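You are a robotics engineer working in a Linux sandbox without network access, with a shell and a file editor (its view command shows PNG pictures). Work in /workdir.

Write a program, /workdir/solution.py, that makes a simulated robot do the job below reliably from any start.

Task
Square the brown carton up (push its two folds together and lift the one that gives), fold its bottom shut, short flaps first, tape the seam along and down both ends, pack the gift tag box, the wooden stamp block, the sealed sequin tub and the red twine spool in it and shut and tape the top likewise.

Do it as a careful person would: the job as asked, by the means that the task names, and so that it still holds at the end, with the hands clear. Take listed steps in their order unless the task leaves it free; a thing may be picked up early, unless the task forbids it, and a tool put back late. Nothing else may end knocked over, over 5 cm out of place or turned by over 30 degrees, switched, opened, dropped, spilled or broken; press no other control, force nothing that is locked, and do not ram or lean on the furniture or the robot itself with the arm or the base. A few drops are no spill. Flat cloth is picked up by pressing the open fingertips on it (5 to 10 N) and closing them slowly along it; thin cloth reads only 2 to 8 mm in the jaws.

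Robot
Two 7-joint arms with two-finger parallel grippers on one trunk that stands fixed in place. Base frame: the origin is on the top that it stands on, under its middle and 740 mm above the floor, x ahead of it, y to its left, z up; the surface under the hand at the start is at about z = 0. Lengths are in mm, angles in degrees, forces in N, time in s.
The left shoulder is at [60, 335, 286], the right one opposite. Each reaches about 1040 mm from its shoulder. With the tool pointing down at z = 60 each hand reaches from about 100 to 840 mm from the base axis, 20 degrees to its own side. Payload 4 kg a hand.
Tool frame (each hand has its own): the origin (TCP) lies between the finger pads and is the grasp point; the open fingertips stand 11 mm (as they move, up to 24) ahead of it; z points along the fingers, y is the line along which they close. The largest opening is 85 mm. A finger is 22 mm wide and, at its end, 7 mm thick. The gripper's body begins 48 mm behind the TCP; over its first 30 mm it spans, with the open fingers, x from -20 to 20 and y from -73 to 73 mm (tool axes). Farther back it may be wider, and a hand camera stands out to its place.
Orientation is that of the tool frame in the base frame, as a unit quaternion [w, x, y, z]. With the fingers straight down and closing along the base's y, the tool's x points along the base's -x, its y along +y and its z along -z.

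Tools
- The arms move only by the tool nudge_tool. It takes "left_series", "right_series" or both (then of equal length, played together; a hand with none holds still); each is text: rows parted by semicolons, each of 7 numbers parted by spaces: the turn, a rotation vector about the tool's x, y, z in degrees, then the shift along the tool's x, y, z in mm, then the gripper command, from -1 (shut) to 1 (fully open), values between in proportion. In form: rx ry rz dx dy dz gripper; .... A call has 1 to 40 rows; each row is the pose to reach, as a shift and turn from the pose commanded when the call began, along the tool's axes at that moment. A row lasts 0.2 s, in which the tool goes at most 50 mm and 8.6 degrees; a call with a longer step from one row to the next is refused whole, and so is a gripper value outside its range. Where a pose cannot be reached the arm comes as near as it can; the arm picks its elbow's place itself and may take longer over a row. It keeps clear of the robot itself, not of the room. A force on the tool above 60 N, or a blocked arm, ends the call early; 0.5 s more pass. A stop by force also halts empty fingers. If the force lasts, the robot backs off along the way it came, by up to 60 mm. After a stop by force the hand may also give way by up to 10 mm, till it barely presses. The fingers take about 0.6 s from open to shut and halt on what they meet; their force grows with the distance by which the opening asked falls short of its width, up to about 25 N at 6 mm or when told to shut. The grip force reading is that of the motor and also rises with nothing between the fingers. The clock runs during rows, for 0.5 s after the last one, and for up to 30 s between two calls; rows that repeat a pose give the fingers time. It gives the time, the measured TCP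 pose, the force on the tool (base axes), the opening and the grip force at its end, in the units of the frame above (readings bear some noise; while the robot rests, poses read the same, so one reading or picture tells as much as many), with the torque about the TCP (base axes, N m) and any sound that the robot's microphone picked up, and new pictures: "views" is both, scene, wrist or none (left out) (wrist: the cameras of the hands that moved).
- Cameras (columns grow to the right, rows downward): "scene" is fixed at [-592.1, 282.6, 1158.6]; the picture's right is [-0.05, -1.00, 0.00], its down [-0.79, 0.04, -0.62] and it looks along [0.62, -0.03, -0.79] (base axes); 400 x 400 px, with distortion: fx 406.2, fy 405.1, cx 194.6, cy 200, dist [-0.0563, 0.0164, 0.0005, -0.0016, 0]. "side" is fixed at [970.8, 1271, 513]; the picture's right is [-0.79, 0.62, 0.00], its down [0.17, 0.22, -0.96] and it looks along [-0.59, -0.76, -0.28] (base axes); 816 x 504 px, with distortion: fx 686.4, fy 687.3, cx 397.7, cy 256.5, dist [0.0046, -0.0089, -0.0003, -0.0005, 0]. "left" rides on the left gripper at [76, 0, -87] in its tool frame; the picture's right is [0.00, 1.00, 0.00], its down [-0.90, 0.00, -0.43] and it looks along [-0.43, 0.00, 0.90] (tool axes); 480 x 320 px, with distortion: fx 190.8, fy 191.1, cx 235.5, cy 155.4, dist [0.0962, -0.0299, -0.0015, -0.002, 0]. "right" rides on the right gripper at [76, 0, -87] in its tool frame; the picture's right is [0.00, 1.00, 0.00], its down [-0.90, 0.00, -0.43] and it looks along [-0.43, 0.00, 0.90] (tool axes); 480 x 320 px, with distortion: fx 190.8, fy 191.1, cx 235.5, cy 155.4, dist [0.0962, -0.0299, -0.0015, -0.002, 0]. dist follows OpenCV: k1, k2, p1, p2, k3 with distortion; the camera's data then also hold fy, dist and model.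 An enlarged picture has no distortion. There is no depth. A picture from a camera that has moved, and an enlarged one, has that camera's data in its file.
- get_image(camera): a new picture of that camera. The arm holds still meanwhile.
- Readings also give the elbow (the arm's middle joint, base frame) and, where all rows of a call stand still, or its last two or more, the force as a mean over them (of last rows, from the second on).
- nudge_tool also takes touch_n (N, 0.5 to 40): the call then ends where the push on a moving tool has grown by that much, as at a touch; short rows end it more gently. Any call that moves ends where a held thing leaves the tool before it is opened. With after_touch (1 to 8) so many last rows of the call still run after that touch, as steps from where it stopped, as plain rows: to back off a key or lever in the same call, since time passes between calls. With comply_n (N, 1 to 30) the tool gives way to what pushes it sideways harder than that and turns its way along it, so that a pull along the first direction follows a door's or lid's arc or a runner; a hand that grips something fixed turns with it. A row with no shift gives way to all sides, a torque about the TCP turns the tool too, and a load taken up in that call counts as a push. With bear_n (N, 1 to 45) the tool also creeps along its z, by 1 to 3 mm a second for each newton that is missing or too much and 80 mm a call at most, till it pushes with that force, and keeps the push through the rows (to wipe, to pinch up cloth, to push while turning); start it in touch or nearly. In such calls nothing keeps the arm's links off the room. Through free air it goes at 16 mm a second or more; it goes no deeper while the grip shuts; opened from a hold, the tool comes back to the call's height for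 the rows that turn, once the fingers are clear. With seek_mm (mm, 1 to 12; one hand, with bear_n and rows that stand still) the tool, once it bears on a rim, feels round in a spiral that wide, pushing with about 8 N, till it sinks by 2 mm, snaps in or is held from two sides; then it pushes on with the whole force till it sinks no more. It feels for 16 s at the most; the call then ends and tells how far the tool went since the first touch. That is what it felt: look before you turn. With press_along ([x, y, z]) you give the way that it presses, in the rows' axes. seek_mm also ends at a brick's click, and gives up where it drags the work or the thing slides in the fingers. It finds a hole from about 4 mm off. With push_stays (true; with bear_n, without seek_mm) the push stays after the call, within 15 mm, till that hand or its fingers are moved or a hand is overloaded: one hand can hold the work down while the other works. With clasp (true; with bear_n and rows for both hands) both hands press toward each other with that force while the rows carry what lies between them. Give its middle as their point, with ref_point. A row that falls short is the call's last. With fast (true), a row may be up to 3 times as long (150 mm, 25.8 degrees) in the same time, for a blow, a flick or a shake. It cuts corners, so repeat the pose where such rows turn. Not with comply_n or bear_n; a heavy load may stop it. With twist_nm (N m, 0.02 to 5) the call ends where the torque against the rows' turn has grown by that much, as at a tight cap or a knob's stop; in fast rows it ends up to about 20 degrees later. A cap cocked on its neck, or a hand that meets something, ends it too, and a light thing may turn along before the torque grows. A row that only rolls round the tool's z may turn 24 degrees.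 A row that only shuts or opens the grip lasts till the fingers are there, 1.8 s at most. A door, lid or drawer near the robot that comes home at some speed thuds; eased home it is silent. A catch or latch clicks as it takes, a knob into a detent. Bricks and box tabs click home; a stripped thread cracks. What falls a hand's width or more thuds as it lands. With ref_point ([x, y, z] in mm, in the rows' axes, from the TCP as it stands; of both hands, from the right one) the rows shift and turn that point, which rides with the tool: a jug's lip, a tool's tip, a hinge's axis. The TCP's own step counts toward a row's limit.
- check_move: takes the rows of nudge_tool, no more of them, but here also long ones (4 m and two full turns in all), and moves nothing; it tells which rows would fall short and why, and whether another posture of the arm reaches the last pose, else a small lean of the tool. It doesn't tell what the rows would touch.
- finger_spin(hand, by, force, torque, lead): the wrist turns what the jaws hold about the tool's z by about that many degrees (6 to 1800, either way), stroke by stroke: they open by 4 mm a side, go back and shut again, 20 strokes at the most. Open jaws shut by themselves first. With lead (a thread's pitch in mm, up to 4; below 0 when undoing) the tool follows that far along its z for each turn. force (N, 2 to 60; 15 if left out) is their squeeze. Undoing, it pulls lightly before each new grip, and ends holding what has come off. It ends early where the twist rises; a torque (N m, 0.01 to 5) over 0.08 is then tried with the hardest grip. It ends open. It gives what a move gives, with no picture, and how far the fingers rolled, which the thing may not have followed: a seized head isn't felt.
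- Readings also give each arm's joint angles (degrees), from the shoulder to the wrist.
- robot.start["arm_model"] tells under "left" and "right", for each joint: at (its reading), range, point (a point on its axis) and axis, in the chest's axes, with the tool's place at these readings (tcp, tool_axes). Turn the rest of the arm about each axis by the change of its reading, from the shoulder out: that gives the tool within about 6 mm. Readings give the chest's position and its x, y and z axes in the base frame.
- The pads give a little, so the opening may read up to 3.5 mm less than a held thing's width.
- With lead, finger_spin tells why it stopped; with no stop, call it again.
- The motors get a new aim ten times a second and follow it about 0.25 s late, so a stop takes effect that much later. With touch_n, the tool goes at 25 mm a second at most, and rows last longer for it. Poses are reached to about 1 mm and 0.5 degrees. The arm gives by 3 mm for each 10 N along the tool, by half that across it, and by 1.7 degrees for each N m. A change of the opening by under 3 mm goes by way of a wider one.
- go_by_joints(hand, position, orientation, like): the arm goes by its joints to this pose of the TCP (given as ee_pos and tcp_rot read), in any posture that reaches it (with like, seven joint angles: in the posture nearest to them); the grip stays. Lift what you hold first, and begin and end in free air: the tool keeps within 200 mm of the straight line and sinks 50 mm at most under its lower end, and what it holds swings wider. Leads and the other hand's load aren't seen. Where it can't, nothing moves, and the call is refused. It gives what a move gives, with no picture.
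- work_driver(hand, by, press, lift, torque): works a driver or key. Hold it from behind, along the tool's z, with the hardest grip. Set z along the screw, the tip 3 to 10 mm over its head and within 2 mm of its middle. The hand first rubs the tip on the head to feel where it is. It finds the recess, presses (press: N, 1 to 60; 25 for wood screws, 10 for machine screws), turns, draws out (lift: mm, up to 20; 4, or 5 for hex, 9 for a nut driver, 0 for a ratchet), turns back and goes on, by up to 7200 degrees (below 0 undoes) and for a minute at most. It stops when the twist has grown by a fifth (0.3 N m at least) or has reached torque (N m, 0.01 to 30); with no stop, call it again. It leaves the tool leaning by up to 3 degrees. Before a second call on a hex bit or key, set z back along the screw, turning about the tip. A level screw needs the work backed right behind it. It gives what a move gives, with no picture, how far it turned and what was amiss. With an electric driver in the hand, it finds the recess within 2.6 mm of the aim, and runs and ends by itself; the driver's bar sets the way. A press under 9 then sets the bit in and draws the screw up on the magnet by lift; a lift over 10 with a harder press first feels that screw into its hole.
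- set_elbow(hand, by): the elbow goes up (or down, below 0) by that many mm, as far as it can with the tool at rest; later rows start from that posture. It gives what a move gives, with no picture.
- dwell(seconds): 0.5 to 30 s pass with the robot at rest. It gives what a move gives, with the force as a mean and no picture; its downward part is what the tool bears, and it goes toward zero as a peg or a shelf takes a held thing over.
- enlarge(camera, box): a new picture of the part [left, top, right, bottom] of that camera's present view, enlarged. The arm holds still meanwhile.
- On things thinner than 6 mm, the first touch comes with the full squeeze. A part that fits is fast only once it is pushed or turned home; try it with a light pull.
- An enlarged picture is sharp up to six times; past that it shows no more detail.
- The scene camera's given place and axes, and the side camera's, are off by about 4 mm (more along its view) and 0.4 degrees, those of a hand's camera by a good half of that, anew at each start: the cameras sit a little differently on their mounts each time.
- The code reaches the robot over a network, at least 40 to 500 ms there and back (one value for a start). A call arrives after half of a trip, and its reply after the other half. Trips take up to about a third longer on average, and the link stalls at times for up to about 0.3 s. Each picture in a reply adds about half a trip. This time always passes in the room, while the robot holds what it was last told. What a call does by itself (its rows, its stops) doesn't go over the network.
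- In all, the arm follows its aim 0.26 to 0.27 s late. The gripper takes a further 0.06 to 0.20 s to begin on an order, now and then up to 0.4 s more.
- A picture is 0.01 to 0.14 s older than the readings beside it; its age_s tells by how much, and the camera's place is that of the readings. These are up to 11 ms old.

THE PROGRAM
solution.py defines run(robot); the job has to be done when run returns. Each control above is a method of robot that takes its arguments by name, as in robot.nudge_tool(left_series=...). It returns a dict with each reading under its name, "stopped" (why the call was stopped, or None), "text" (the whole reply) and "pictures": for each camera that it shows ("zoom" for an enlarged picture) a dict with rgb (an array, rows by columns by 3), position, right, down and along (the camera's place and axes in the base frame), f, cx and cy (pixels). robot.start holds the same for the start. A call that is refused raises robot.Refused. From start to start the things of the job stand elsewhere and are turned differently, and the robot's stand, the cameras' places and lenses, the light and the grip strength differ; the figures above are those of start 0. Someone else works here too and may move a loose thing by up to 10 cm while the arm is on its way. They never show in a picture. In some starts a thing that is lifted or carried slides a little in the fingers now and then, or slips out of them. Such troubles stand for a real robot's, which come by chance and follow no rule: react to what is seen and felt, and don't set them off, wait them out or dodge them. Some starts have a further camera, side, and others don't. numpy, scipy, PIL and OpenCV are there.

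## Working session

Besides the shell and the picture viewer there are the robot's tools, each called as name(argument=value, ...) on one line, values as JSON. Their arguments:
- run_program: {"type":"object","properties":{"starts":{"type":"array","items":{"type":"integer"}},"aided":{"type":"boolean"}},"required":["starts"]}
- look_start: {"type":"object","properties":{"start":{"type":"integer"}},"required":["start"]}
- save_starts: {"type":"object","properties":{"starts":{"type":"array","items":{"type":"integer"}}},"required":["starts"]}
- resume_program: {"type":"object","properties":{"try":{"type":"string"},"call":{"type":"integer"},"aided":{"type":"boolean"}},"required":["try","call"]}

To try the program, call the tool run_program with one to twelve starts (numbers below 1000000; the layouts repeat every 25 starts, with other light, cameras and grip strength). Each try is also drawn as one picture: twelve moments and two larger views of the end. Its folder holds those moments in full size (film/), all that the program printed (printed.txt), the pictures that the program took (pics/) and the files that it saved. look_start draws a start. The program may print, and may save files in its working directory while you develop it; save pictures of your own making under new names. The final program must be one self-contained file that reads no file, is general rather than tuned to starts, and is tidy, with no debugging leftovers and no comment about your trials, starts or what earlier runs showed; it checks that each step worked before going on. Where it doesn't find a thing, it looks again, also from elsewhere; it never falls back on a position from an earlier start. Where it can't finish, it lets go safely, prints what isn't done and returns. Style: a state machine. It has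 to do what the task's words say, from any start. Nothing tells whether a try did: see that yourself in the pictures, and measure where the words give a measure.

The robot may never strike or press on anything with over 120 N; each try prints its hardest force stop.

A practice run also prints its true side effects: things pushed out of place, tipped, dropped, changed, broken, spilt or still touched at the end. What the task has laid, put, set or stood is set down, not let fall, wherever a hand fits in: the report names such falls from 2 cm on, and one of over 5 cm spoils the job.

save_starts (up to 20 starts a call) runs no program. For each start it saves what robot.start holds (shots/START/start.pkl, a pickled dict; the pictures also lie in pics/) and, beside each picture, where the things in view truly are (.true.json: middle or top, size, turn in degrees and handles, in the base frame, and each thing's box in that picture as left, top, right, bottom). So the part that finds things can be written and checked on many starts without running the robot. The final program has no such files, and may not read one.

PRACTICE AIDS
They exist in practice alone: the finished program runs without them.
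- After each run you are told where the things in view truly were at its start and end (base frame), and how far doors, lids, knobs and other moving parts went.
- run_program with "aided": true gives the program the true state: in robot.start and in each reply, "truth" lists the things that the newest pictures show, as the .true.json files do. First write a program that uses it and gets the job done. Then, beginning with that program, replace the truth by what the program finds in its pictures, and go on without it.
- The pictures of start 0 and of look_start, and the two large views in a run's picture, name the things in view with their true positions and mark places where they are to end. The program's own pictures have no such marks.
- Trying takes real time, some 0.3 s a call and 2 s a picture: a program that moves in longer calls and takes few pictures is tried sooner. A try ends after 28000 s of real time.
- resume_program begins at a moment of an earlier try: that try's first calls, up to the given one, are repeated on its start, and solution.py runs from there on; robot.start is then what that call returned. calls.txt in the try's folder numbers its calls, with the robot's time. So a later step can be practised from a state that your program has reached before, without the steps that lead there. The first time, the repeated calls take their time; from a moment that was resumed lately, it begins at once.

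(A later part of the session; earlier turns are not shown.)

```bash
cd /workdir; cat src/e_vision.py
```

```text
# ---------------------------------------------------------------------------------------------- seeing
# A thing is found by laying the outline of its model over the edges in a picture. A model is a list of convex
# parts, back to front, each with its colour and its corners in the thing's own frame.

# Hue and saturation. 'bare' is whatever is not wood, and 'line' stands for a thin dark line.
COLOURS = {'card': (60, .33), 'print': (60, .16), 'wood': (63, .24), 'tape': (57, .6), 'teal': (-151, .5),
           'pink': (-2, .3), 'red': (25, .7), 'bare': (60, .2)}


class Sight:
    """A picture freed of distortion and colour cast."""

    def __init__(self, picture):
        self.position = vec(*picture['position'])
        self.axes = vec(picture['right'], picture['down'], picture['along']).T
        self.focal, self.centre = vec(picture['f'], picture.get('fy', picture['f'])), vec(picture['cx'], picture['cy'])
        rgb = picture['rgb'].astype(np.float32)
        if picture.get('dist') is not None:
            lens = np.r_[np.c_[np.diag(self.focal), self.centre], [UP]]
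            maps = cv2.initUndistortRectifyMap(lens, vec(*picture['dist']), None, lens, rgb.shape[1::-1], cv2.CV_32FC1)
            rgb = cv2.remap(rgb, *maps, cv2.INTER_LINEAR, borderMode=cv2.BORDER_REPLICATE)
        pixels = rgb[::4, ::4].reshape(-1, 3)
        pixels = pixels[(pixels.mean(1) > pixels.mean() * .8) & (pixels.max(1) < 252)]
        spread = np.ptp(pixels, axis=1) / pixels.mean(1)
        self.rgb = rgb / np.median(pixels[spread < np.percentile(spread, 15) + .1], 0)
        red, green, blue = np.moveaxis(cv2.GaussianBlur(self.rgb, (0, 0), .6), 2, 0)
        self.light = (red + green + blue) / 3
        self.chroma = np.dstack([red - green, (red + green) / 2 - blue]) / (self.light[..., None] + .12)
        black = ((self.light < .42) & (norm(self.chroma, axis=2) < .13)).astype(np.uint8)
        black = cv2.morphologyEx(black, cv2.MORPH_OPEN, np.ones((7, 7)))
        self.clear = 1 - cv2.dilate(black, np.ones((9, 9))).astype(np.float32)     # not hidden by the robot

    def pixels(self, points):
        local = (points - self.position) @ self.axes
        return self.centre + self.focal * local[..., :2] / np.maximum(local[..., 2:], 1)

    def on_level(self, pixels, height):
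        rays = np.c_[(pixels - self.centre) / self.focal, np.ones(len(pixels))] @ self.axes.T
        return self.position + rays * (height - self.position[2]) / rays[:, 2:]

    def tint(self, colour):
        """How much of that colour each pixel has, from 0 to 1."""
        if colour == 'line':
            around = cv2.morphologyEx(self.light, cv2.MORPH_CLOSE, np.ones((7, 7)))
            plain = cv2.dilate(norm(self.chroma, axis=2), np.ones((3, 3))) < .15
            return np.clip((1 - self.light / (around + 1e-3)) * 7, 0, 1) * plain
        hue, saturation = COLOURS[colour]
        along, across = self.chroma @ heading(hue)[:2], np.abs(self.chroma @ heading(hue + 90)[:2])
        share = np.clip((along - 1.5 * across) / saturation, 0, 1).astype(np.float32)
        return 1 - share if colour == 'bare' else share

    def edges(self, colour, blur):
        """For each pixel, the step out of that colour across and down, and the strength of a line."""
        soft = cv2.GaussianBlur(self.tint(colour), (0, 0), blur)
        down, across = np.gradient(soft * -2.5 * math.hypot(blur, 1))
        ridge = (soft - cv2.GaussianBlur(soft, (0, 0), 2 * blur + 2)) * math.hypot(blur, 1.5)
        layers = (0 * soft, 0 * soft, ridge) if colour == 'line' else (across, down, 0 * soft)
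        return np.dstack(layers) * self.clear[..., None]

    @staticmethod
    def sample(image, pixels):
        """The image at a table of pixels; 0 outside it."""
        return cv2.remap(image, np.clip(pixels, -9, 9e3).astype(np.float32), None, cv2.INTER_LINEAR)

    def share(self, colour, points):
        """The mean tint at those of the points that are in view, or None if few are."""
        pixels = self.pixels(points)[None]
        clear = self.sample(self.clear, pixels) > .9
        return self.sample(self.tint(colour), pixels)[clear].mean() if clear.mean() > .5 else None


class Eye:
    """A hand's camera. It sits a little off its given place, and the open fingertips in its pictures tell by how much."""

    EDGES = vec([[10.6, 43.2, 9.6], [10.6, 46.5, 9.6], [0, 0, 1]], [[9, 42.5, 9.6], [-9, 42.5, 9.6], [0, -.7, 0]],
                [[-11.4, 42.5, 7], [-11.4, 42.5, -18], [0, -.7, 0]])        # of a pad: from, to, outward

    def __init__(self):
        self.slips = []

    def sight(self, picture, pose, opening):
        sight = Sight(picture)
        if opening > OPEN - 1.5 and len(self.slips) < 9:
            self.gauge(sight, pose)
        if self.slips:
            sight.position += pose[1] @ np.median(self.slips, 0)
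        return sight

    def gauge(self, sight, pose):
        first, last, outward = np.r_[self.EDGES, self.EDGES * [1, -1, 1]].transpose(1, 0, 2)
        sides, slip = [(np.linspace(first, last, 8) + side * outward).reshape(-1, 3) for side in (1, -1)], np.zeros(3)
        for reach in (9, 1.5):
            slips = slip + vec(*itertools.product(np.linspace(-reach, reach, 19), repeat=3))
            outside, inside = (sight.sample(sight.light, sight.pixels(pose[0] + (side - slips[:, None]) @ pose[1].T))
                               for side in sides)
            contrast = np.maximum(outside - inside, 0).reshape(len(slips), 8, 6).mean(1)
            best = np.sqrt(contrast).sum(1).argmax()
            slip = slips[best]
        if contrast[best].min() > .16:
            self.slips.append(slip)


class Outline:
    """Points along the edges that a model shows from the camera's place."""

    def __init__(self, sight, parts, spot, spacing):
        corners = [spot.place(points) for _, points in parts]
        pixels = [sight.pixels(points).astype(np.float32) for points in corners]
        hulls = [cv2.convexHull(points, returnPoints=False)[:, 0] for points in pixels]
        starts, rows = np.cumsum([0] + [len(points) for points in corners]), []
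        for part, (points, ring) in enumerate(zip(pixels, hulls)):
            for a, b in zip(ring, np.roll(ring, -1)):
                span = points[b] - points[a]
                count = min(40, round(norm(span) / spacing + .2))
                rows += [(part, starts[part] + a, starts[part] + b, (i + .5) / count, *unit((span[1], -span[0])))
                         for i in range(count)]
        rows = vec(*rows).reshape(-1, 6)
        self.ends, self.along, self.normals = rows[:, 1:3].astype(int), rows[:, 3:4], rows[:, 4:]
        owner, colours = rows[:, 0].astype(int), np.array([colour for colour, _ in parts])
        outside = sight.pixels(self.points(parts, spot)) + 1.5 * self.normals
        shown = np.ones(len(rows), bool)
        for part, (points, ring) in enumerate(zip(pixels, hulls)):
            spans = np.roll(points[ring], -1, 0) - points[ring]
            inside = ((outside[:, None] - points[ring]) * spans[:, ::-1] * [1, -1]).sum(2).max(1) < 0
            shown &= ~(inside & (owner != part) & ((owner < part) | (colours[owner] == colours[part])))
        self.ends, self.along, self.normals = self.ends[shown], self.along[shown], self.normals[shown]
        self.colours = colours[owner[shown]]

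    def points(self, parts, spot):
        corners = spot.place(np.concatenate([points for _, points in parts]))
        return corners[self.ends[:, 0]] * (1 - self.along) + corners[self.ends[:, 1]] * self.along

    def strength(self, edges, pixels):
        """How well the picture's edges agree with the outline's points when these lie at a table of pixels."""
        strength = np.zeros(pixels.shape[:2], np.float32)
        for colour, image in edges.items():
            own = self.colours == colour
            if own.any():
                weights = np.c_[self.normals[own], np.ones(own.sum())].astype(np.float32)
                strength[:, own] = np.einsum('ijk,jk->ij', Sight.sample(image, pixels[:, own]), weights)
        return strength


def search(sight, parts, guess, reach, turn, blur=2.5):
    """The likeliest places of a model within so many mm and degrees of a guess."""
    edges = {colour: sight.edges(colour, blur) for colour in {colour for colour, _ in parts}}
    corners = np.concatenate([points for _, points in parts])
    step = max(1.3 * blur * norm(guess.place(corners.mean(0)) - sight.position) / sight.focal[0], reach / 55)
    grid = np.array(list(itertools.product(*[np.arange(-int(reach / step), int(reach / step) + 1) * step] * 2, [0])))
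    grid = grid[norm(grid, axis=1) <= reach]
    turns = math.ceil(math.radians(turn) * norm(corners[:, :2], axis=1).max() / step / 1.5)
    found = []
    for yaw in guess.yaw + np.linspace(-turn, turn, 2 * min(turns, 30) + 1):
        spot = Spot(guess.centre, yaw)
        outline = Outline(sight, parts, spot, 4 * blur)
        strength = outline.strength(edges, sight.pixels(outline.points(parts, spot) + grid[:, None]))
        scores = strength.sum(1) * (1 - .15 * norm(grid, axis=1) / reach)
        found.append((scores.max(), Spot(guess.centre + grid[scores.argmax()], yaw)))
    places = []
    for _, spot in sorted(found, key=lambda entry: -entry[0]):
        if not any(spot.near(other, 3 * step, 15) for other in places):
            places.append(spot)
    return places[:3]


class Match:
    """A model drawn onto the edges near a first place. Its shape may change by about the slack of each value."""

    def __init__(self, sight, model, spot, shape=(), slack=()):
        edges = {colour: sight.edges(colour, 1) for colour in {colour for colour, _ in model(*shape)}}
        values = first = vec(*spot.centre[:2], spot.yaw, *shape)
        prior = np.diag(1 / vec(40, 40, 20, *slack) ** 2)

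        def pixels(values):
            return sight.pixels(outline.points(model(*values[3:]), Spot(values[:2], values[2])))

        for window in (7, 5, 4, 3, 2, 2):
            outline = Outline(sight, model(*values[3:]), Spot(values[:2], values[2]), 4)
            now, offsets = pixels(values), np.arange(-2 * window, 2 * window + .1, .25)
            strength = outline.strength(edges, now + offsets[:, None, None] * outline.normals)
            best = (strength * np.exp(-(offsets[:, None] / window) ** 2 / 3)).argmax(0)
            near = strength * (np.abs(offsets[:, None] - offsets[best]) < 1.6)
            misses = offsets[near.argmax(0)]
            weights = np.clip(near.max(0) * 5 - 1, 0, 1) / (1 + (2 * misses / window) ** 2) ** 2
            rates = np.array([((pixels(values + change) - now) * outline.normals).sum(1) / .1
                              for change in np.eye(len(values)) * .1])
            known = (rates * weights) @ rates.T / 4 + prior
            values = values + np.linalg.solve(known, (rates * weights) @ misses / 4 + prior @ (first - values))
        agree = (np.abs(misses) < 1.8) & (near.max(0) > .25)
        self.spot, self.shape, self.count = Spot(values[:2], values[2]), values[3:], agree.sum()
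        self.share = self.count / max((sight.sample(sight.clear, now[None]) > .9).sum(), 1)
        self.doubt = np.sqrt(np.diag(np.linalg.inv(known)))
        self.worth = self.count * self.share


def match(sight, model, guess, reach=130, turn=36, shape=(), slack=(), share=.6, doubt=2.0, blur=2.5):
    """The best match of a model that is good enough: that share of its edges is seen, and they fix its place."""
    matches = [Match(sight, model, spot, shape, slack) for spot in search(sight, model(*shape), guess, reach, turn, blur)]
    matches = [found for found in matches if found.share >= share and found.doubt[:2].max() < doubt]
    return best_of(matches)


def best_of(matches):
    return max(filter(None, matches), key=lambda found: found.worth, default=None)


def patches(sight, colour, height, least, most):
    """The middles of the patches of a colour that cover so many square mm if they lie at that height."""
    mask = (sight.tint(colour) * sight.clear > .55).astype(np.uint8)
    _, _, stats, pixels = cv2.connectedComponentsWithStats(mask)
    points = sight.on_level(pixels, height)
    depths = (points - sight.position) @ sight.axes[:, 2]
    areas = stats[:, cv2.CC_STAT_AREA] * (depths / sight.focal[0]) ** 2
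    return [points[i] for i in np.argsort(-areas) if i and least < areas[i] < most and 0 < depths[i] < 900][:3]


def box(xs, ys, zs):
    return vec(*itertools.product(xs, ys, zs))


def drum(x, y, radius, *zs):
    return vec(*[vec(x, y, z) + heading(angle) * radius for z in zs for angle in range(0, 360, 20)])


def bench_model():
    return [('bare', box((-900, 0), (-700, 0), [0]))]


def leaflet_model():
    """The drawings on the leaflet's board."""
    def carton(low, high):
        return (-45, high), (-15, high + 21), (45, high), (45, low), (15, low - 22), (-45, low)

    rows = ([((-44, 238), (40, 205), (40, 146), (-44, 178)), carton(169, 241), carton(181, 241), carton(185, 240)],
            [carton(48, 97), carton(57, 87), carton(57, 87), ((-44, 97), (46, 97), (46, 32), (-44, 32))])
    return [('print', vec(*[(148 - 100 * column - x, LEAFLET[1][1] - up * cos(LEAFLET_SLOPE), up * sin(LEAFLET_SLOPE))
                            for x, up in drawing])) for row in rows for column, drawing in enumerate(row)]


def sleeve_model(opened):
    """The carton lying on a long wall, opened from flat by that angle."""
    wall = box((-LONG_WALL / 2, LONG_WALL / 2), FLAT[1], [2])
    return [('card', np.r_[wall, wall + vec(-SHORT_WALL * cos(opened), 0, SHORT_WALL * sin(opened) + 5)])]


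def tray_model():
    corners = [vec(x * (TRAY[0][1] - 11), y * (TRAY[1][1] - 11), 6) for x in (1, -1) for y in (1, -1)]
    return [('line', np.concatenate([corner + drum(0, 0, 10, 0)[::3] for corner in corners]))]


def gun_model():
    return [('teal', box((-58, 69), (-9, 12), (15, 43))), ('tape', drum(128, 28, 53, 5, 53)),
            ('teal', drum(128, 28, 37, 55))]


def item_model(item, base=TRAY_FLOOR):
    length, width, height = item.size
    if item.colour == 'red':
        return [('red', drum(0, 0, width / 2 - 2, base + 3, base + height)), ('card', drum(0, 0, width / 2, base + height))]
    if item.round:
        return [(item.colour, drum(0, 0, width / 2, base, base + height))]
    return [(item.colour, box((-length / 2, length / 2), (-width / 2, width / 2), (base, base + height)))]


def carton_model(stance, flaps, rolled=0.0, middle=None):
    """The carton in that stance and rolled on by an angle, its left, right, front and back flaps folded in by so much."""
    def flap(hinge, inward, half, angle):
        edge = hinge + FLAP * (inward * sin(angle) + UP * cos(angle))
        outer, along = 2 * (UP * sin(angle) - inward * cos(angle)), half * vec(-inward[1], inward[0], 0)
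        return vec(*[end + along * way + outer * face for end in (hinge, edge) for way in (1, -1) for face in (1, -1)])

    low = -OPEN_END if stance in ('tube', 'bottom up') else -LID
    parts = [box((-HALF_LENGTH - 1, HALF_LENGTH + 1), (-HALF_WIDTH - 1, HALF_WIDTH + 1), (low, LID))]
    for side, short, long in zip((1, -1), flaps[:2], flaps[2:]):
        parts += [flap(vec(side * (HALF_LENGTH - 1), 0, SHORT_HINGE), vec(-side, 0, 0), SHORT_WALL / 2 - 2, short),
                  flap(vec(0, side * (HALF_WIDTH - 1), LONG_HINGE), vec(0, -side, 0), LONG_WALL / 2, long)]
    turn = rot((1, 0, 0), rolled - 90 * (stance in ('tube', 'on its side')))
    return [('card', part @ turn.T + UP * (middle or STANCES[stance][0])) for part in parts]


def find_bench(sight, feet):
    """The bench, by its front edge and its left end. The robot's feet stand on it."""
    spots = search(sight, bench_model(), Spot(sight.position, bearing(feet[0] - feet[1]) - 20), 520, 55, blur=3.5)
    matches = [Match(sight, bench_model, spot) for spot in spots]
    return best_of(found for found in matches if found.count > 45 and found.doubt[:2].max() < 4
                   and found.spot.local(feet)[:, :2].max() < -30)


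def find_leaflet(sight, guess, reach=130):
    return match(sight, leaflet_model, guess, reach, share=.5, blur=2)


def find_sleeve(sight, guess, reach=130, angles=(0,)):
    """The carton lying on a long wall, opened by about one of the angles."""
    return best_of(match(sight, sleeve_model, guess, reach, shape=[angle], slack=[3 + 9 * (angle > 0)], share=.55)
                   for angle in angles)


def find_tray(sight, guess=None):
    """The tray near a guess, or else round the things on it."""
    if guess:
        return match(sight, tray_model, guess, share=.45, blur=2)
    return best_of(match(sight, tray_model, Spot(point, 0), 140, 90, share=.45, blur=2)
                   for colour in ('pink', 'teal') for point in patches(sight, colour, 45, 600, 7000)[:1])


def find_gun(sight, guess=None):
    """The tape gun near a guess, or else by any patch of its colour."""
    return guess and match(sight, gun_model, guess) or best_of(
        match(sight, gun_model, Spot(point, 0), 150, 180) for point in patches(sight, 'teal', 50, 1200, 7000))


def find_item(sight, item, guess, reach=130, base=TRAY_FLOOR):
    return match(sight, lambda: item_model(item, base), guess, reach, item.symmetry / 2, share=.5, doubt=3, blur=1.5)


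def find_carton(sight, guess, stance, flaps):
    """The squared carton in that stance. Each flap is tried at every angle where it can come to rest."""
    def model(*flaps):
        return carton_model(stance, flaps)

    def slack(flaps):
        return [3 if angle in (0, 90) else 9 for angle in flaps]

    found = match(sight, model, guess, shape=flaps, slack=slack(flaps), share=.35, doubt=4)
    if found and stance in SHUTTING:
        for index, angle in ((index, angle) for index, rests in enumerate(FLAP_RESTS) for angle in rests):
            if angle != flaps[index]:
                others = (*flaps[:index], angle, *flaps[index + 1:])
                other = Match(sight, model, found.spot, others, slack(others))
                if other.share > found.share + .05:
                    found, flaps = other, others
    return found if found and found.share > .55 else None


def find_tilt(sights, spot, stance):
    """By how much the carton between the hands is rolled past that stance."""
    return None


def taped(sight, points, aside):
    """Whether a strip runs through the points whose colour differs from that of the card to either side of it."""
    middle, *sides = (sight.sample(sight.chroma, sight.pixels(points + by)[None])[0] for by in (0, aside, -aside))
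    return (np.minimum(*[norm(middle - side, axis=1) for side in sides]) > .07).mean() > .7
```

```bash
cd /workdir; cat src/f_moves.py
```

```text
# ---------------------------------------------------------------------------------------------- poses for each step

STATION = Spot((314, 280), 45)          # where both arms reach all sides of the carton
HANDOVER = Spot((170, -180), -90)       # where both arms can take the tape gun
EASY_REACH = 520
# Where each hand waits, first choice first: bearing and distance from its shoulder, and height.
RESTS = {'left': ((18, 480, 320), (55, 420, 400), (100, 350, 400)),
         'right': ((83, 410, 320), (62, 300, 400), (20, 300, 400), (-45, 300, 400), (-80, 350, 400))}
FOLD_PAST = 135                         # card springs back, so each crease is folded further than it is to stay
SHORT_FLAP_PAST = {'bottom up': 138, 'upright': 117}
BITE = 7                                # how far the hands press in on the folds
SPIN = 156                              # the hands' spin that rolls the carton by about a quarter turn
ROLL_HEIGHT = 168
TAIL = 48                               # how far the tape goes down each end wall
# Postures of the left arm from which the whole stroke of the tape gun can be made.
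STROKE_POSTURES = vec([-1, -72, -50, 125, -28, 66, -164], [-10, -80, -40, 125, -37, 74, -150],
                      [-20, -88, -30, 125, -43, 85, -138])
STROKE_ELBOW = 606                      # the height of its elbow that leads on from the middle of the stroke


def view_from(target, distance, side, lean=0):
    """The pose from which the hand's camera looks down on target, past the open fingers, from that side."""
    orientation = leaning(heading(side), lean)
    camera = target + distance * (UP * cos(lean + 14) + heading(side) * sin(lean + 14))
    return camera - orientation @ HAND_CAMERA, orientation, OPEN


def grip_pose(spot, point, turn, opening):
    """The fingertips straight down at a point of a thing that is slid along the bench."""
    return fingertips_at(spot.at(*point), leaning(heading(spot.yaw + turn), 0), opening)


def fold_poses(flat, opened, tipped, slid, bite=0.0):
    """Both hands at the folds of a carton that is opened, tipped up on its middle crease and slid by so much."""
    crease = flat.at(slid - LONG_WALL / 2, z=2)
    left = crease + LONG_WALL * (flat.x * cos(tipped) + UP * sin(tipped))
    right = crease + SHORT_WALL * (-flat.x * cos(opened - tipped) + UP * sin(opened - tipped))
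    poses = []
    for fold, out, lean in ((left, flat.x, np.interp(opened, [45, 120], [0, 30])), (right, -flat.x, tipped * .4)):
        orientation = leaning(out, lean, camera=flat.x)
        across = out * cos(lean) - UP * sin(lean)
        overlap = np.interp(fold[2], [2, 12, 110], [-22 * sin(lean), 0, 8])
        poses.append(fingertips_at(fold + across * 11 - out * bite + orientation[:, 2] * overlap, orientation, 42))
    return poses


def clasp_pose(carton, side, height, spin, gap):
    """One hand's fingertips on the middle of its end wall, the hand spun about its own axis."""
    orientation = leaning(carton.x * side, 35) @ rot(UP, -side * spin)
    return fingertips_at(carton.at(side * (HALF_LENGTH + 1 + gap), z=height), orientation, normal=carton.x * side)


def on_flap(hinge, inward, angle, radius):
    """A point on the outside of a flap that is folded in by that angle, and the flap's normal."""
    normal = UP * sin(angle) - inward * cos(angle)
    return hinge + radius * (inward * sin(angle) + UP * cos(angle)) + 2 * normal, normal


def flap_pose(hinge, inward, angle, radius, orientation):
    point, normal = on_flap(hinge, inward, angle, radius)
    return fingertips_at(point, orientation, normal=normal)


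def short_flap_poses(carton, middle, side, spin, last):
    """One hand folding the short flap at its own end past level, as it springs back."""
    hinge, out = carton.at(side * HALF_LENGTH, 0, middle + SHORT_HINGE), carton.x * side
    orientation = leaning(out, 30) @ rot(UP, spin)
    return [flap_pose(hinge, -out, angle, 52, orientation) for angle in sweep(-22, last)]


def astride_pose(carton, middle, height):
    """The left hand's open fingertips over the ends of both short flaps, leaving room for the back flap."""
    return fingertips_at(carton.at(0, 33, middle + SHORT_HINGE + height), leaning(-carton.y, 8, camera=carton.y), OPEN)


def long_flap_poses(carton, middle, side, x, orientation, first, last):
    """One hand folding the front (side 1) or the back (side -1) long flap."""
    hinge = carton.at(x, side * HALF_WIDTH, middle + LONG_HINGE)
    return [flap_pose(hinge, -side * carton.y, angle, 54, orientation) for angle in sweep(first, last)]


def edge_poses(carton, middle, side, x, orientation, first, last):
    """The ends of the shut fingers on a long flap's edge, drawing it along. Their push keeps the carton in place."""
    hinge = carton.at(x, side * HALF_WIDTH, middle + LONG_HINGE)
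    return [fingertips_at(hinge + FLAP * (UP * cos(angle) - side * carton.y * sin(angle)), orientation)
            for angle in sweep(first, last, 4)]


def seam_pose(carton, height, opening):
    """The right hand's fingertips either side of the seam, near the end that the tape gun comes to last."""
    orientation = leaning(heading(carton.yaw - 110), 20, camera=heading(carton.yaw - 150))
    return fingertips_at(carton.at(48, 0, height + 5.5), orientation, opening)


def aside_pose(carton, height):
    """The right hand's fingertips on the back flap, out of the tape gun's way."""
    return fingertips_at(carton.at(48, -56, height), leaning(-carton.y, 25), normal=UP)


def gun_grip_pose(gun):
    return gun.place(GUN_GRIP[0]) + UP * GUN_HEIGHT, gun.axes @ GUN_GRIP[1]


def gun_lifts(gun):
    """Ways up from the bench for the hand with the gun: straight, or first out from under what stands over it."""
    grip = gun_grip_pose(gun)
    return [[shifted(grip, gun.x * x + gun.y * y + UP * z) for x, y, z in ((0, 0, 0), (0, 0, 15), (*out, 25), (*out, 160))]
            for out in ((0, 0), (0, -30), (-50, 0), (-30, -50), (0, 30))]


def roller_pose(carton, x, z, lean, tilt):
    """The hand's pose with the gun's roller there over the seam, its handle leaning forward and tilted back."""
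    gun = rot(carton.x, tilt) @ axes(carton.y, -UP * cos(lean) - carton.x * sin(lean))
    return carton.at(x, 0, z) + gun @ (GUN_GRIP[0] - ROLLER), gun @ GUN_GRIP[1]


def stroke_poses(carton, lid, tilt):
    """The first half of the tape gun's stroke: up the near end wall and along the seam."""
    wall, top = HALF_LENGTH + ROLLER_RADIUS, lid + ROLLER_RADIUS
    points = ((-wall - 30, lid, -30), (-wall, lid - TAIL, -30), (-wall, top, -24), (-104, top, -19), (-85, top, -15),
              (-65, top, -10), (0, top, 0))
    return [roller_pose(carton, *point, tilt) for point in points]


def packing_poses(carton, item):
    """The hand's way with an item: over the carton, down its middle, over the item's place and down on it."""
    bottom = FLOOR + item.support
    stops = (.6, OPEN_END + LID + 30), (.6, 80), (1, bottom + 20), (1, bottom)
    return [item.grip(carton.moved(item.place * share, turn=180 * (item.place > 0)), base) for share, base in stops]


def leaflet_grips(leaflet):
    """Ways to pinch the leaflet's board, at its top edge or at a side edge."""
    slope = UP * sin(LEAFLET_SLOPE) - leaflet.y * cos(LEAFLET_SLOPE)
    edges = [(x, 300, 0) for x in (0, 100, -100, 180, -180)] + [(x, 296, x / 5) for x in (200, -200)]
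    edges += [(x, 230, x / 3) for x in (204, -204)]
    return [(leaflet.at(x, LEAFLET[1][1]) + slope * up, axes(-slope * cos(turn) - leaflet.x * sin(turn), across))
            for x, up, turn in edges for across in np.outer((1, -1), leaflet.x * cos(turn) - slope * sin(turn))]


def leaflet_place(home):
    """Where the leaflet is to stand: at home, or eased back by the finger's width or two that the carton needs."""
    def gap(spot):
        return apart(STATION.outline(*STANDING), spot.outline(*LEAFLET))

    spots = [Spot(home.centre - STATION.y * back, home.yaw + turn) for back in range(0, 31, 3) for turn in range(-12, 13, 2)]
    return home if gap(home) > 5 else max(spots, key=lambda spot: min(gap(spot), 22) - .4 * abs(spot.yaw - home.yaw)
                                          - .2 * norm(spot.centre - home.centre))


class Floor:
    """Finds room on the bench, and ways along it, for the things that are slid about."""

    def __init__(self, bench, leaflet, bases):
        self.bench, self.leaflet = bench, leaflet.outline(*LEAFLET)
        self.left_base = bases[0]
        self.posts = [disc(centre, 52) for centre in (*bases, vec(0, 0))]

    def room(self, outline, others=(), overhang=0):
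        """The gap that an outline keeps to the leaflet, the robot's feet, the bench's edges and the others."""
        inside = self.bench.local(np.c_[outline, np.zeros(len(outline))])[:, :2]
        edges = min(overhang - inside.max(), (inside - [BENCH[0][0], BENCH[1][0]]).min())
        if edges < -20:
            return edges
        return min(edges, *[apart(outline, other) for other in (self.leaflet, *self.posts, *others)])

    def flat_place(self):
        """Where the flat carton has room to open."""
        def worth(spot):
            away = .03 * norm(spot.centre - STATION.centre) + .3 * abs(spot.yaw - STATION.yaw)
            return min(self.room(spot.outline(*FLAT), overhang=30), 14) - away

        return max((STATION.moved(x, y, turn) for x in (0, 20, *range(120, 211, 15)) for y in range(0, 101, 4)
                    for turn in (0, 4, -4, 8, -8)), key=worth)

    def nearest_free(self, shape, home, others):
        """The place nearest to home that keeps clear of the others and within reach of the left arm."""
        def cost(spot):
            stretch = max(0, norm(spot.centre - self.left_base) - EASY_REACH)
            return norm(spot.centre - home.centre) + 2.5 * abs(spot.yaw - home.yaw) + stretch

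        shifts = range(-440, 441, 20)
        spots = [Spot(home.centre + self.bench.x * x + self.bench.y * y, home.yaw + turn)
                 for x in shifts for y in shifts for turn in (0, 15, -15, 30, -30, 45, -45)]
        enough, best = min(10, self.room(home.outline(*shape), overhang=25)), (-math.inf, None)
        for spot in sorted(spots, key=cost):
            room = self.room(spot.outline(*shape), others, overhang=25)
            if room >= enough:
                return spot
            if room > best[0] + 2:
                best = room, spot
        return best[1]

    def way(self, shape, start, goal, others):
        """Places that lead smoothly from start to goal, past the leaflet and the others."""
        others = [self.leaflet, *others]
        needs = [min(14, *[apart(end.outline(*shape), other) for end in (start, goal)]) for other in others]
        aside, count = heading(bearing(goal.centre - start.centre) + 90), int(norm(goal.centre - start.centre) / 50) + 2
        costs, ways, last = np.zeros(1), [[start]], start.outline(*shape)[None]
        for share in np.arange(1, count + 1) / count:
            straight = start.toward(goal, share)
            spots = [goal] if share == 1 else [Spot(straight.centre + aside * by, straight.yaw + turn)
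                                               for by in range(-150, 151, 10) for turn in range(-30, 31, 10)]
            outlines = np.array([spot.outline(*shape) for spot in spots])
            lack = [sum(max(0, need - apart(outline, other)) for other, need in zip(others, needs))
                    for outline in outlines]
            totals = costs + ((outlines[:, None] - last) ** 2).sum((2, 3)) / 2000
            ways = [ways[before] + [spot] for before, spot in zip(totals.argmin(1), spots)]
            costs, last = totals.min(1) + lack, outlines
        return ways[0]

    def parking(self, tray, flat):
        """Where the tray is out of the way of all that is done with the carton."""
        flat_place = self.flat_place()
        core = (FLAT[0][0] + 15, FLAT[0][1]), (FLAT[1][0] + 15, FLAT[1][1] - 15)
        work = [hull(np.r_[flat.outline(*core), flat_place.outline(*core)]), flat_place.outline(*FLAT),
                flat_place.outline((0, 150), (-130, 130)), flat_place.outline((0, 190), (-30, 30)),
                STATION.outline((-150, 150), (-90, 140))]
        return self.nearest_free(TRAY, tray, work)
```

```bash
cd /workdir; sed -n 1,440p src/g_job.py
```

```text
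# ---------------------------------------------------------------------------------------------- skills

class Worker:
    """What is known of the things on the bench, and the looks and moves that the states are made of."""

    def __init__(self, robot):
        self.rig = Rig(robot)
        self.left, self.right = self.rig.left, self.rig.right
        self.bench = self.leaflet = self.leaflet_goal = self.carton = self.tray = self.tray_home = None
        self.gun = self.gun_home = self.gun_rest = None
        self.items = {}
        self.stance, self.opened, self.flaps = 'flat', 0.0, (0, 0, 0, 0)

    @property
    def floor(self):
        return Floor(self.bench, self.leaflet, [self.left.chain.base, self.right.chain.base])

    def furnish(self):
        """Tells the planner where things were last seen. Till the leaflet is found, the hands keep high."""
        scenery = self.rig.scenery = {}
        if self.bench:
            scenery['room'] = room_solids(self.bench)
        if self.leaflet:
            scenery['leaflet'] = leaflet_solids(self.leaflet)
        else:
            scenery['unseen'] = [Spot((0, 0), 0).block((150, 900), (-900, 900), (0, 260), 'unseen')]
        if self.carton and self.stance in STANCES:
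            scenery['carton'] = carton_solids(self.carton, self.stance)
        if self.gun:
            scenery['gun'] = gun_solids(self.gun)
        for item in ITEMS:
            if item.name in self.items:
                scenery[item.name] = item_solids(item, self.items[item.name])

    # ------------------------------------------------------------------ looking

    def look(self, what, views, find):
        """Looks for a thing, view after view. A view is a hand, what it aims at and a choice of poses for it."""
        rig = self.rig
        for hand, target, poses in views:
            number = rig.best(hand, [[pose] for pose in poses], enough=30, least=5, ignoring=('other arm',))
            if number is None:
                continue
            position, orientation, _ = pose = poses[number]
            try:
                self.reach(hand, [pose], sight=Rod(target, position + orientation @ HAND_CAMERA, 70, 'sight'))
            except NoWay:
                continue
            sight = rig.sight(hand)
            self.mind_leaflet(sight)
            found = find(sight)
            if found:
                return found
        raise Trouble(f'cannot find the {what}')

    def views_of(self, target, distance, hand=None, side=None):
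        """Views down on target, the nearer free hand's first; then from other sides and from farther off."""
        hands = [hand] if hand else [hand for hand in (self.left, self.right) if hand.load is None]
        hands.sort(key=lambda hand: norm(hand.chain.base - target))
        views = []
        for (turn, more), hand in itertools.product(((0, 0), (90, 70), (-90, 130)), hands):
            first, home = bearing(hand.pose[1][:, 0]) if side is None else side, bearing(hand.chain.base - target)
            poses = [view_from(target, distance + more, first + turn + by) for by in (0, 45, -45, 90, -90, 135, -135, 180)]
            poses += [view_from(target, distance + more, home + turn / 3, lean) for lean in (15, 30)]
            views.append((hand, target, poses))
        return views

    def views_round(self, first):
        """Views of all the bench, beginning with the part at that place on it."""
        places = sorted(BENCH_PARTS, key=lambda place: math.dist(place, first))
        return [view for place in places for view in self.views_of(self.bench.at(*place), 460)[:2]]

    def mind_leaflet(self, sight):
        """Notes where the leaflet is, if the picture shows that it is no longer where it was."""
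        if self.leaflet and Match(sight, leaflet_model, self.leaflet).share < .3:
            found = find_leaflet(sight, self.leaflet)
            if found and not found.spot.near(self.leaflet, 15, 4):
                self.leaflet = found.spot
                self.furnish()

    def look_at_leaflet(self):
        views = self.views_of(self.leaflet.at(y=60, z=100), 400, side=self.bench.yaw + 90)
        self.leaflet = self.look('leaflet', views, lambda sight: find_leaflet(sight, self.leaflet, 160)).spot
        self.furnish()

    def look_at_sleeve(self, angles=(0,)):
        found = self.look('carton', self.views_of(self.carton.at(-60), 400),
                          lambda sight: find_sleeve(sight, self.carton, angles=angles))
        self.carton, self.opened = found.spot, found.shape[0]
        return self.carton

    def look_at_carton(self, other_stance=None):
        """Sees where the squared carton is and how its flaps stand, or that it is in the other stance."""
        def find(sight):
            finds = [(find_carton(sight, self.carton, stance, flaps), stance) for stance, flaps in chances]
            return max(((found, stance) for found, stance in finds if found), key=lambda find: find[0].share, default=None)

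        chances = [(self.stance, [min(rests, key=lambda rest: abs(rest - angle))
                                  for angle, rests in zip(self.flaps, FLAP_RESTS)])]
        if other_stance:
            chances.append(other_stance)
        views = self.views_of(self.carton.at(z=STANCES[self.stance][2]), 310)
        found, self.stance = self.look('carton', views, find)
        self.carton, self.flaps = found.spot, tuple(found.shape)
        self.furnish()
        return self.carton

    def look_at_tray(self, wanted):
        """Sees where the tray is, and those of the wanted things that are on it or beside it."""
        def find(sight):
            found = find_tray(sight, self.tray) or find_tray(sight)
            for item in wanted if found else ():
                seen = find_item(sight, item, found.spot, 170)
                if seen:
                    self.items[item.name] = seen.spot
            return found

        views = self.views_of(self.tray.centre, 400) if self.tray else []
        self.tray = self.look('tray', views + self.views_round((0, 0)), find).spot
        self.furnish()
        return self.tray

    def look_at_gun(self, hand):
        grip, middle = (*gun_grip_pose(self.gun), OPEN), self.gun.at(100)
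        views = [(hand, middle, [shifted(grip, UP * height - self.gun.x * back) for back in (30, 70, 110)])
                 for height in (190, 270)]
        guess, self.gun = self.gun, None
        self.gun = self.look('tape gun', views + self.views_of(middle, 400, hand), lambda sight: find_gun(sight, guess)).spot
        self.furnish()
        return self.gun

    # ------------------------------------------------------------------ small moves

    def rest(self, hand, later=()):
        """Takes the hand to the first of its waiting places where it has room, turning it no more than need be."""
        orientations = [leaning(heading(side), 0) for side in range(0, 360, 45)]
        orientations.sort(key=lambda orientation: norm(turn_between(hand.pose[1], orientation)))
        choices = [[(hand.chain.base + heading(side) * distance + UP * height, orientation)]
                   for side, distance, height in RESTS[hand.name] for orientation in orientations]
        number = self.rig.best(hand, choices, enough=35, least=10, later=later)
        if number is not None:
            self.rig.travel(hand, choices[number], later=later)
        return number is not None

    def reach(self, hand, poses, ignoring=(), sight=None, **options):
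        """Takes the hand to the first of the poses, with the other arm out of their way and out of its sight."""
        rig, other = self.rig, self.rig.other(hand)
        alone, together = (rig.rate(hand, poses, (*ignoring, *more), **options) for more in (['other arm'], []))
        cramped = alone and (not together or together[0][1] < min(alone[0][1] - 2, 35))
        if cramped or sight and other.chain.gaps(other.q, other.shape(), [sight])[0].min() < 0:
            for q, _ in alone[:12:3]:
                if self.rest(other, [hand.chain.swept(q, poses, hand.shape())] + [sight] * bool(sight)):
                    break
        rig.travel(hand, poses, ignoring=ignoring, **options)

    def rise(self, hand, by):
        self.rig.go(hand, shifted(hand.pose, UP * by))

    def back_off(self, hand):
        """Lets go of what the fingers only pinch, and lifts the hand clear of all things."""
        rig = self.rig
        if hand.load is None and hand.width > hand.opening + 1.5:
            rig.grip(hand, min(hand.width + 14, OPEN))
        solids = [solid for solid in sum(rig.scenery.values(), []) if solid.name != 'unseen']
        height = next((by for by in range(0, 300, 20) if hand.pose[0][2] + by > 110
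                       and hand_room(shifted(hand.pose, UP * by), hand.width, solids) > 25), 100)
        ways = [[hand.pose, shifted(hand.pose, UP * height - hand.pose[1][:, 2] * back)] for back in (0, 40)]
        number = rig.best(hand, ways, enough=5, like=hand.q, ignoring=('carton', 'gun', 'leaflet', 'unseen', *self.items))
        if height and number is not None:
            rig.go(hand, ways[number][1], touch_n=15)

    def feel_bench(self, hand, pose):
        """Lowers the fingertips to the bench under the pose, and leaves them just over it."""
        self.rig.go(hand, shifted(pose, UP * 8))
        if not self.rig.go(hand, shifted(pose, UP * -14), touch_n=2):
            raise Trouble('the fingertips do not meet the bench')
        self.rig.go(hand, shifted(hand.measured, UP * 1.5))

    def press(self, hand, direction, force, stiffness):
        """Shifts the hand along direction till it pushes with about that force. Gives the shift."""
        total = 0.0
        for _ in range(6):
            missing = force + hand.force @ direction
            if abs(missing) < .2 * force:
                return total
            step = np.clip(missing / stiffness, -6, 6)
            pose = shifted(hand.pose, direction * step)
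            self.rig.go(hand, pose, pose, pose, mm=3)
            total += step
        if -hand.force @ direction < .5 * force:
            raise Trouble(f'the {hand.name} hand meets nothing to press on')
        return total

    def hold_down(self, hand, force):
        """Leaves the hand pressing down with that force while the other one works."""
        self.rig.go(hand, *[hand.pose] * 8, bear_n=force, press_along=(-UP @ hand.pose[1]).tolist(), push_stays=True)
        if hand.force[2] < .6 * force:
            raise Trouble(f'the {hand.name} hand has no hold on the carton')

    def draw_flap(self, hand, poses):
        """Bears on a flap's edge at the first of the poses and draws it through the rest."""
        rig = self.rig
        rig.go(hand, shifted(poses[0], UP * 10))
        if not rig.go(hand, shifted(poses[0], UP * -10), touch_n=3):
            raise Trouble('the fingertips miss the edge of the flap')
        sink = hand.pose[0][2] - poses[0][0][2] - self.press(hand, -UP, 12, 2.5)
        rig.go(hand, *[shifted(pose, UP * sink) for pose in poses], mm=4)

    # ------------------------------------------------------------------ sliding and carrying

    def reach_to_slide(self, hands, way, grips, ignoring):
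        """Takes a hand over one of the grips on a thing. Gives it and its poses along as much of the way as it can go."""
        for count, hand in itertools.product(range(len(way), 1, -2), hands):
            choices = []
            for grip in grips:
                poses = [grip_pose(spot, *grip) for spot in way[:count]]
                choices.append([shifted(poses[0], UP * 110), *poses, shifted(poses[-1], UP * 110)])
            number = self.rig.best(hand, choices, enough=12, least=4, ignoring=('other arm', *ignoring))
            if number is not None:
                self.reach(hand, choices[number], ignoring=ignoring)
                return hand, choices[number][1:-1]
        raise Trouble('no hand can slide it')

    def drag(self, hands, way, points):
        """Slides the carton along the way, pressing on it at one of the points."""
        rig = self.rig
        grips = [(point, turn, OPEN) for point, turn in itertools.product(points, (0, -45, -90, 45, 180, 135))]
        hand, poses = self.reach_to_slide(hands, way, grips, ('carton',))
        rig.go(hand, shifted(poses[0], UP * 12))
        if not rig.go(hand, shifted(poses[0], UP * -8), touch_n=6):
            raise Trouble('the fingertips do not meet the carton')
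        rig.go(hand, *[hand.pose] * 4, bear_n=10)
        sunk = UP * (hand.pose[0][2] - poses[0][0][2])
        rig.go(hand, *[shifted(pose, sunk) for pose in poses[1:]], mm=15, deg=3, bear_n=10)
        self.rise(hand, 110)
        self.carton = way[len(poses) - 1]
        self.furnish()

    def slide_tray(self, goal):
        """Pinches the tray's rim and slides the tray to goal."""
        rig, hand, tray = self.rig, self.left, self.tray
        carton = self.carton.outline(*(FLAT if self.stance == 'flat' else STANDING))
        way = self.floor.way(TRAY, tray, goal, [carton, *self.floor.posts])
        pull = unit(tray.local(goal.centre) + 1e-6)
        half_x, half_y = TRAY[0][1] - 2, TRAY[1][1] - 2
        rim = [(side * half_x, y, 90) for side in (1, -1) for y in np.linspace(-110, 110, 9)]
        rim += [(x, side * half_y, 0) for side in (1, -1) for x in np.linspace(-70, 70, 5)]
        rim.sort(key=lambda point: abs(point[0] * pull[1] - point[1] * pull[0]) - .2 * (point[:2] @ pull[:2]))
        solids = [solid for name in self.items for solid in rig.scenery[name]]
        grips = [((x, y, TRAY_FLOOR + 2.5), turn + flip, 24) for x, y, turn in rim for flip in (0, 180)]
        grips = [grip for grip in grips if hand_room(grip_pose(tray, *grip), 24, solids) > 3]
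        _, poses = self.reach_to_slide([hand], way, grips, tuple(self.items))
        goal = way[len(poses) - 1]
        rig.go(hand, shifted(poses[0], UP * 70))
        if rig.go(hand, poses[0], touch_n=8) and hand.pose[0][2] > poses[0][0][2] + 3:
            raise Trouble('the fingers land on something beside the rim')
        rig.grip(hand, SHUT)
        if not 1.2 < hand.width < 9:
            raise Trouble('the rim is not in the fingers')
        rig.go(hand, *[pose[:2] for pose in poses[1:]], mm=12, deg=3)
        rig.grip(hand, 24)
        self.rise(hand, 110)
        self.tray, self.items = goal, {name: goal.along_with(tray, spot) for name, spot in self.items.items()}
        self.furnish()

    def carry_carton(self, stance):
        """Lifts the carton between the fingertips and sets it down at the station, in that stance.

        To roll it by a quarter turn about its length, both hands spin about their own axes.
        """
        rig, hands, carton = self.rig, (self.left, self.right), self.carton
        spin = SPIN * (stance != self.stance)
        low, down = STANCES[self.stance][0], STANCES[stance][0]
        high = ROLL_HEIGHT if spin else low + 12
        firsts = []

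        def play(*stops, **options):
            poses = [[clasp_pose(spot, side, height, first + turn, gap) for spot, height, turn, gap in stops]
                     for side, first in zip((1, -1), firsts)]
            return rig.move(dict(zip(hands, poses)), **options)

        def squeeze():
            return (self.left.force - self.right.force) @ carton.x / 2

        way = [(carton, low + 110, 0, 30), (carton, low, 0, 18), (carton, low, 0, 0), (carton, high, 0, 0)]
        way += [(STATION, high, turn, 0) for turn in sweep(0, spin * 1.08, 8)]
        way += [(STATION, down, spin, 0), (STATION, down, spin, 20), (STATION, down + 110, spin, 40)]
        for hand, side in zip(hands, (1, -1)):
            starts = (-55, -70, -85, -100) if spin else (0, 45, -45, 90, -90)
            choices = [[clasp_pose(spot, side, height, first + turn, gap) for spot, height, turn, gap in way]
                       for first in starts]
            number = rig.best(hand, choices, ignoring=('carton', 'other arm'))
            if number is None:
                raise NoWay(f'the {hand.name} hand cannot clasp the carton there')
            rig.travel(hand, choices[number], ignoring=('carton', 'other arm'))
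            firsts.append(starts[number])
        if play(way[1], touch_n=5):
            raise Trouble('the hands land on the carton')
        gap = -1.0
        for _ in range(5):
            play((carton, low, 0, gap), mm=5)
            if squeeze() > 6.5:
                break
            gap -= min(3.0, (8 - squeeze()) / 2)
        else:
            raise Trouble('the hands find no hold on the carton')
        play((carton, high, 0, gap), *[(STATION, high, turn, gap) for turn in sweep(0, spin, 8)], mm=15)
        held = squeeze() > 3
        for _ in range(3 * bool(spin and held)):
            tilt = find_tilt([rig.sight(hand) for hand in hands], STATION, stance)
            print('tilt', tilt, 'spin', spin, 'squeeze', squeeze())
            if tilt is None or abs(tilt) < 2.5:
                break
            spin = np.clip(spin - tilt * SPIN / 90, SPIN - 35, SPIN + 25)
            play((STATION, high, spin, gap))
        if held:
            play((STATION, down + 12, spin, gap), mm=15)
            play((STATION, down - 3, spin, gap), mm=5)
        play((STATION, down - 3 if held else high, spin, 20), mm=5)
        play((STATION, max(down, high - 70) + 110, spin, 40))
        self.carton = STATION

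    def lift_gun(self, hand):
        rig, gun = self.rig, self.gun
        grip = gun_grip_pose(gun)
        self.reach(hand, [(grip[0] + UP * 110, grip[1], 52), grip, shifted(grip, UP * 160)], ignoring=('gun',))
        rig.go(hand, shifted(grip, UP * 50))
        if rig.go(hand, grip, touch_n=8) and hand.pose[0][2] > grip[0][2] + 6:
            raise Trouble('the fingers land on the tape gun')
        rig.grip(hand, SHUT)
        if abs(hand.width - HANDLE) > 5:
            raise Trouble('the handle is not in the fingers')
        hand.load, hand.weight, self.gun = GUN_IN_HAND, GUN_WEIGHT, None
        self.gun_home, self.gun_rest = self.gun_home or gun, gun
        self.furnish()
        rig.go(hand, *rig.choose(hand, gun_lifts(gun), enough=15, least=-30, like=hand.q)[1:], mm=15)

    def lay_gun(self, hand, spot):
        rig = self.rig
        ways = [way[::-1] for way in gun_lifts(spot)]
        *down, grip = rig.choose(hand, ways, enough=15, least=-30, ignoring=('other arm',))
        self.reach(hand, down)
        rig.go(hand, *down[1:], mm=20)
        rig.go(hand, shifted(grip, UP * -6), touch_n=5)
        hand.load, hand.weight, self.gun = None, 0.0, spot
        rig.grip(hand, 52)
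        rig.go(hand, shifted(grip, UP * 110))
        self.furnish()


# ---------------------------------------------------------------------------------------------- the job

class Job(Worker):
    """The state machine. Each state is a method that returns the name of the next one."""

    VISITS = 6          # how often a state may be entered before the job has got any further

    def __init__(self, robot):
        super().__init__(robot)
        self.done = []
        self.tilt, self.strokes, self.former = 0, 0, None

    def run(self, state='survey'):
        visits = collections.Counter()
        while state:
            stage = state, self.stance, len(self.done)
            visits[stage] += 1
            if visits[stage] > self.VISITS * (3 if state == 'review' else 1):
                state = 'give_up'
            try:
                state = self.enter(state)
            except Trouble as trouble:
                print(f'{state}: {trouble}')
                state = 'recover'

    def enter(self, state):
        return getattr(self, state)()

    def to_pack(self):
        return [item for item in ITEMS if item.name not in self.done]

    def leaflet_in_way(self):
        places = [STATION.outline(*STANDING)] + ([self.tray_home.outline(*TRAY)] if 'top' in self.done else [])
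        return any(apart(place, self.leaflet.outline(*LEAFLET))
                   < min(apart(place, self.leaflet_goal.outline(*LEAFLET)) - 10, 40) for place in places)

    # ------------------------------------------------------------------ states: deciding and recovering

    def review(self):
        """Sees what has come of the carton, and names the step that is due."""
        if self.left.load is GUN_IN_HAND or self.right.load is GUN_IN_HAND:
            return 'put_gun_down'
        if self.left.load is not None:
            return 'stow'
        if not self.leaflet:
            return 'survey'
        if self.stance in STANCES and 'top' not in self.done:
            self.look_at_carton(self.former)
            self.former = None
        if self.leaflet_in_way():
            return 'shift_leaflet'
        if not self.gun:
            return 'seek_gun'
        if 'top' in self.done:
            return 'return_gun'
        if self.stance == 'flat':
            return 'clear_tray'
        if self.stance not in SHUTTING or SHUTTING[self.stance] in self.done:
            return 'roll'
        if not self.carton.near(STATION, 22, 9):
            return 'centre_carton'
        if self.stance == 'upright' and self.to_pack():
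            return 'pick'
        if min(self.flaps[:2]) < 55:
            return 'splay_long' if 3.5 < max(self.flaps[2:]) < 30 else 'fold_short'
        return 'fold_long' if min(self.flaps[2:]) < 35 else 'take_gun'

    def recover(self):
        """After trouble: gets the hands clear, and sees whether the leaflet still stands where it did."""
        for hand in (self.left, self.right):
            if hand.load is not None and hand.width < 8:
                hand.load, hand.weight = None, 0.0
            self.back_off(hand)
        if self.leaflet and (self.left.load is None or self.right.load is None):
            self.look_at_leaflet()
        return 'review'

    def give_up(self):
        """Sets down what the hands hold, takes them clear and tells what is left."""
        for hand in (self.left, self.right):
            try:
                if hand.load is GUN_IN_HAND:
                    self.lay_gun(hand, self.gun_rest)
                elif hand.load is not None:
                    self.rig.go(hand, shifted(hand.pose, -UP * hand.pose[0][2]), touch_n=4)
                    hand.load = None
                self.back_off(hand)
            except Trouble as trouble:
                print(f'giving up: {trouble}')
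        steps_left = [text for step, text in STEPS.items() if step not in self.done]
```

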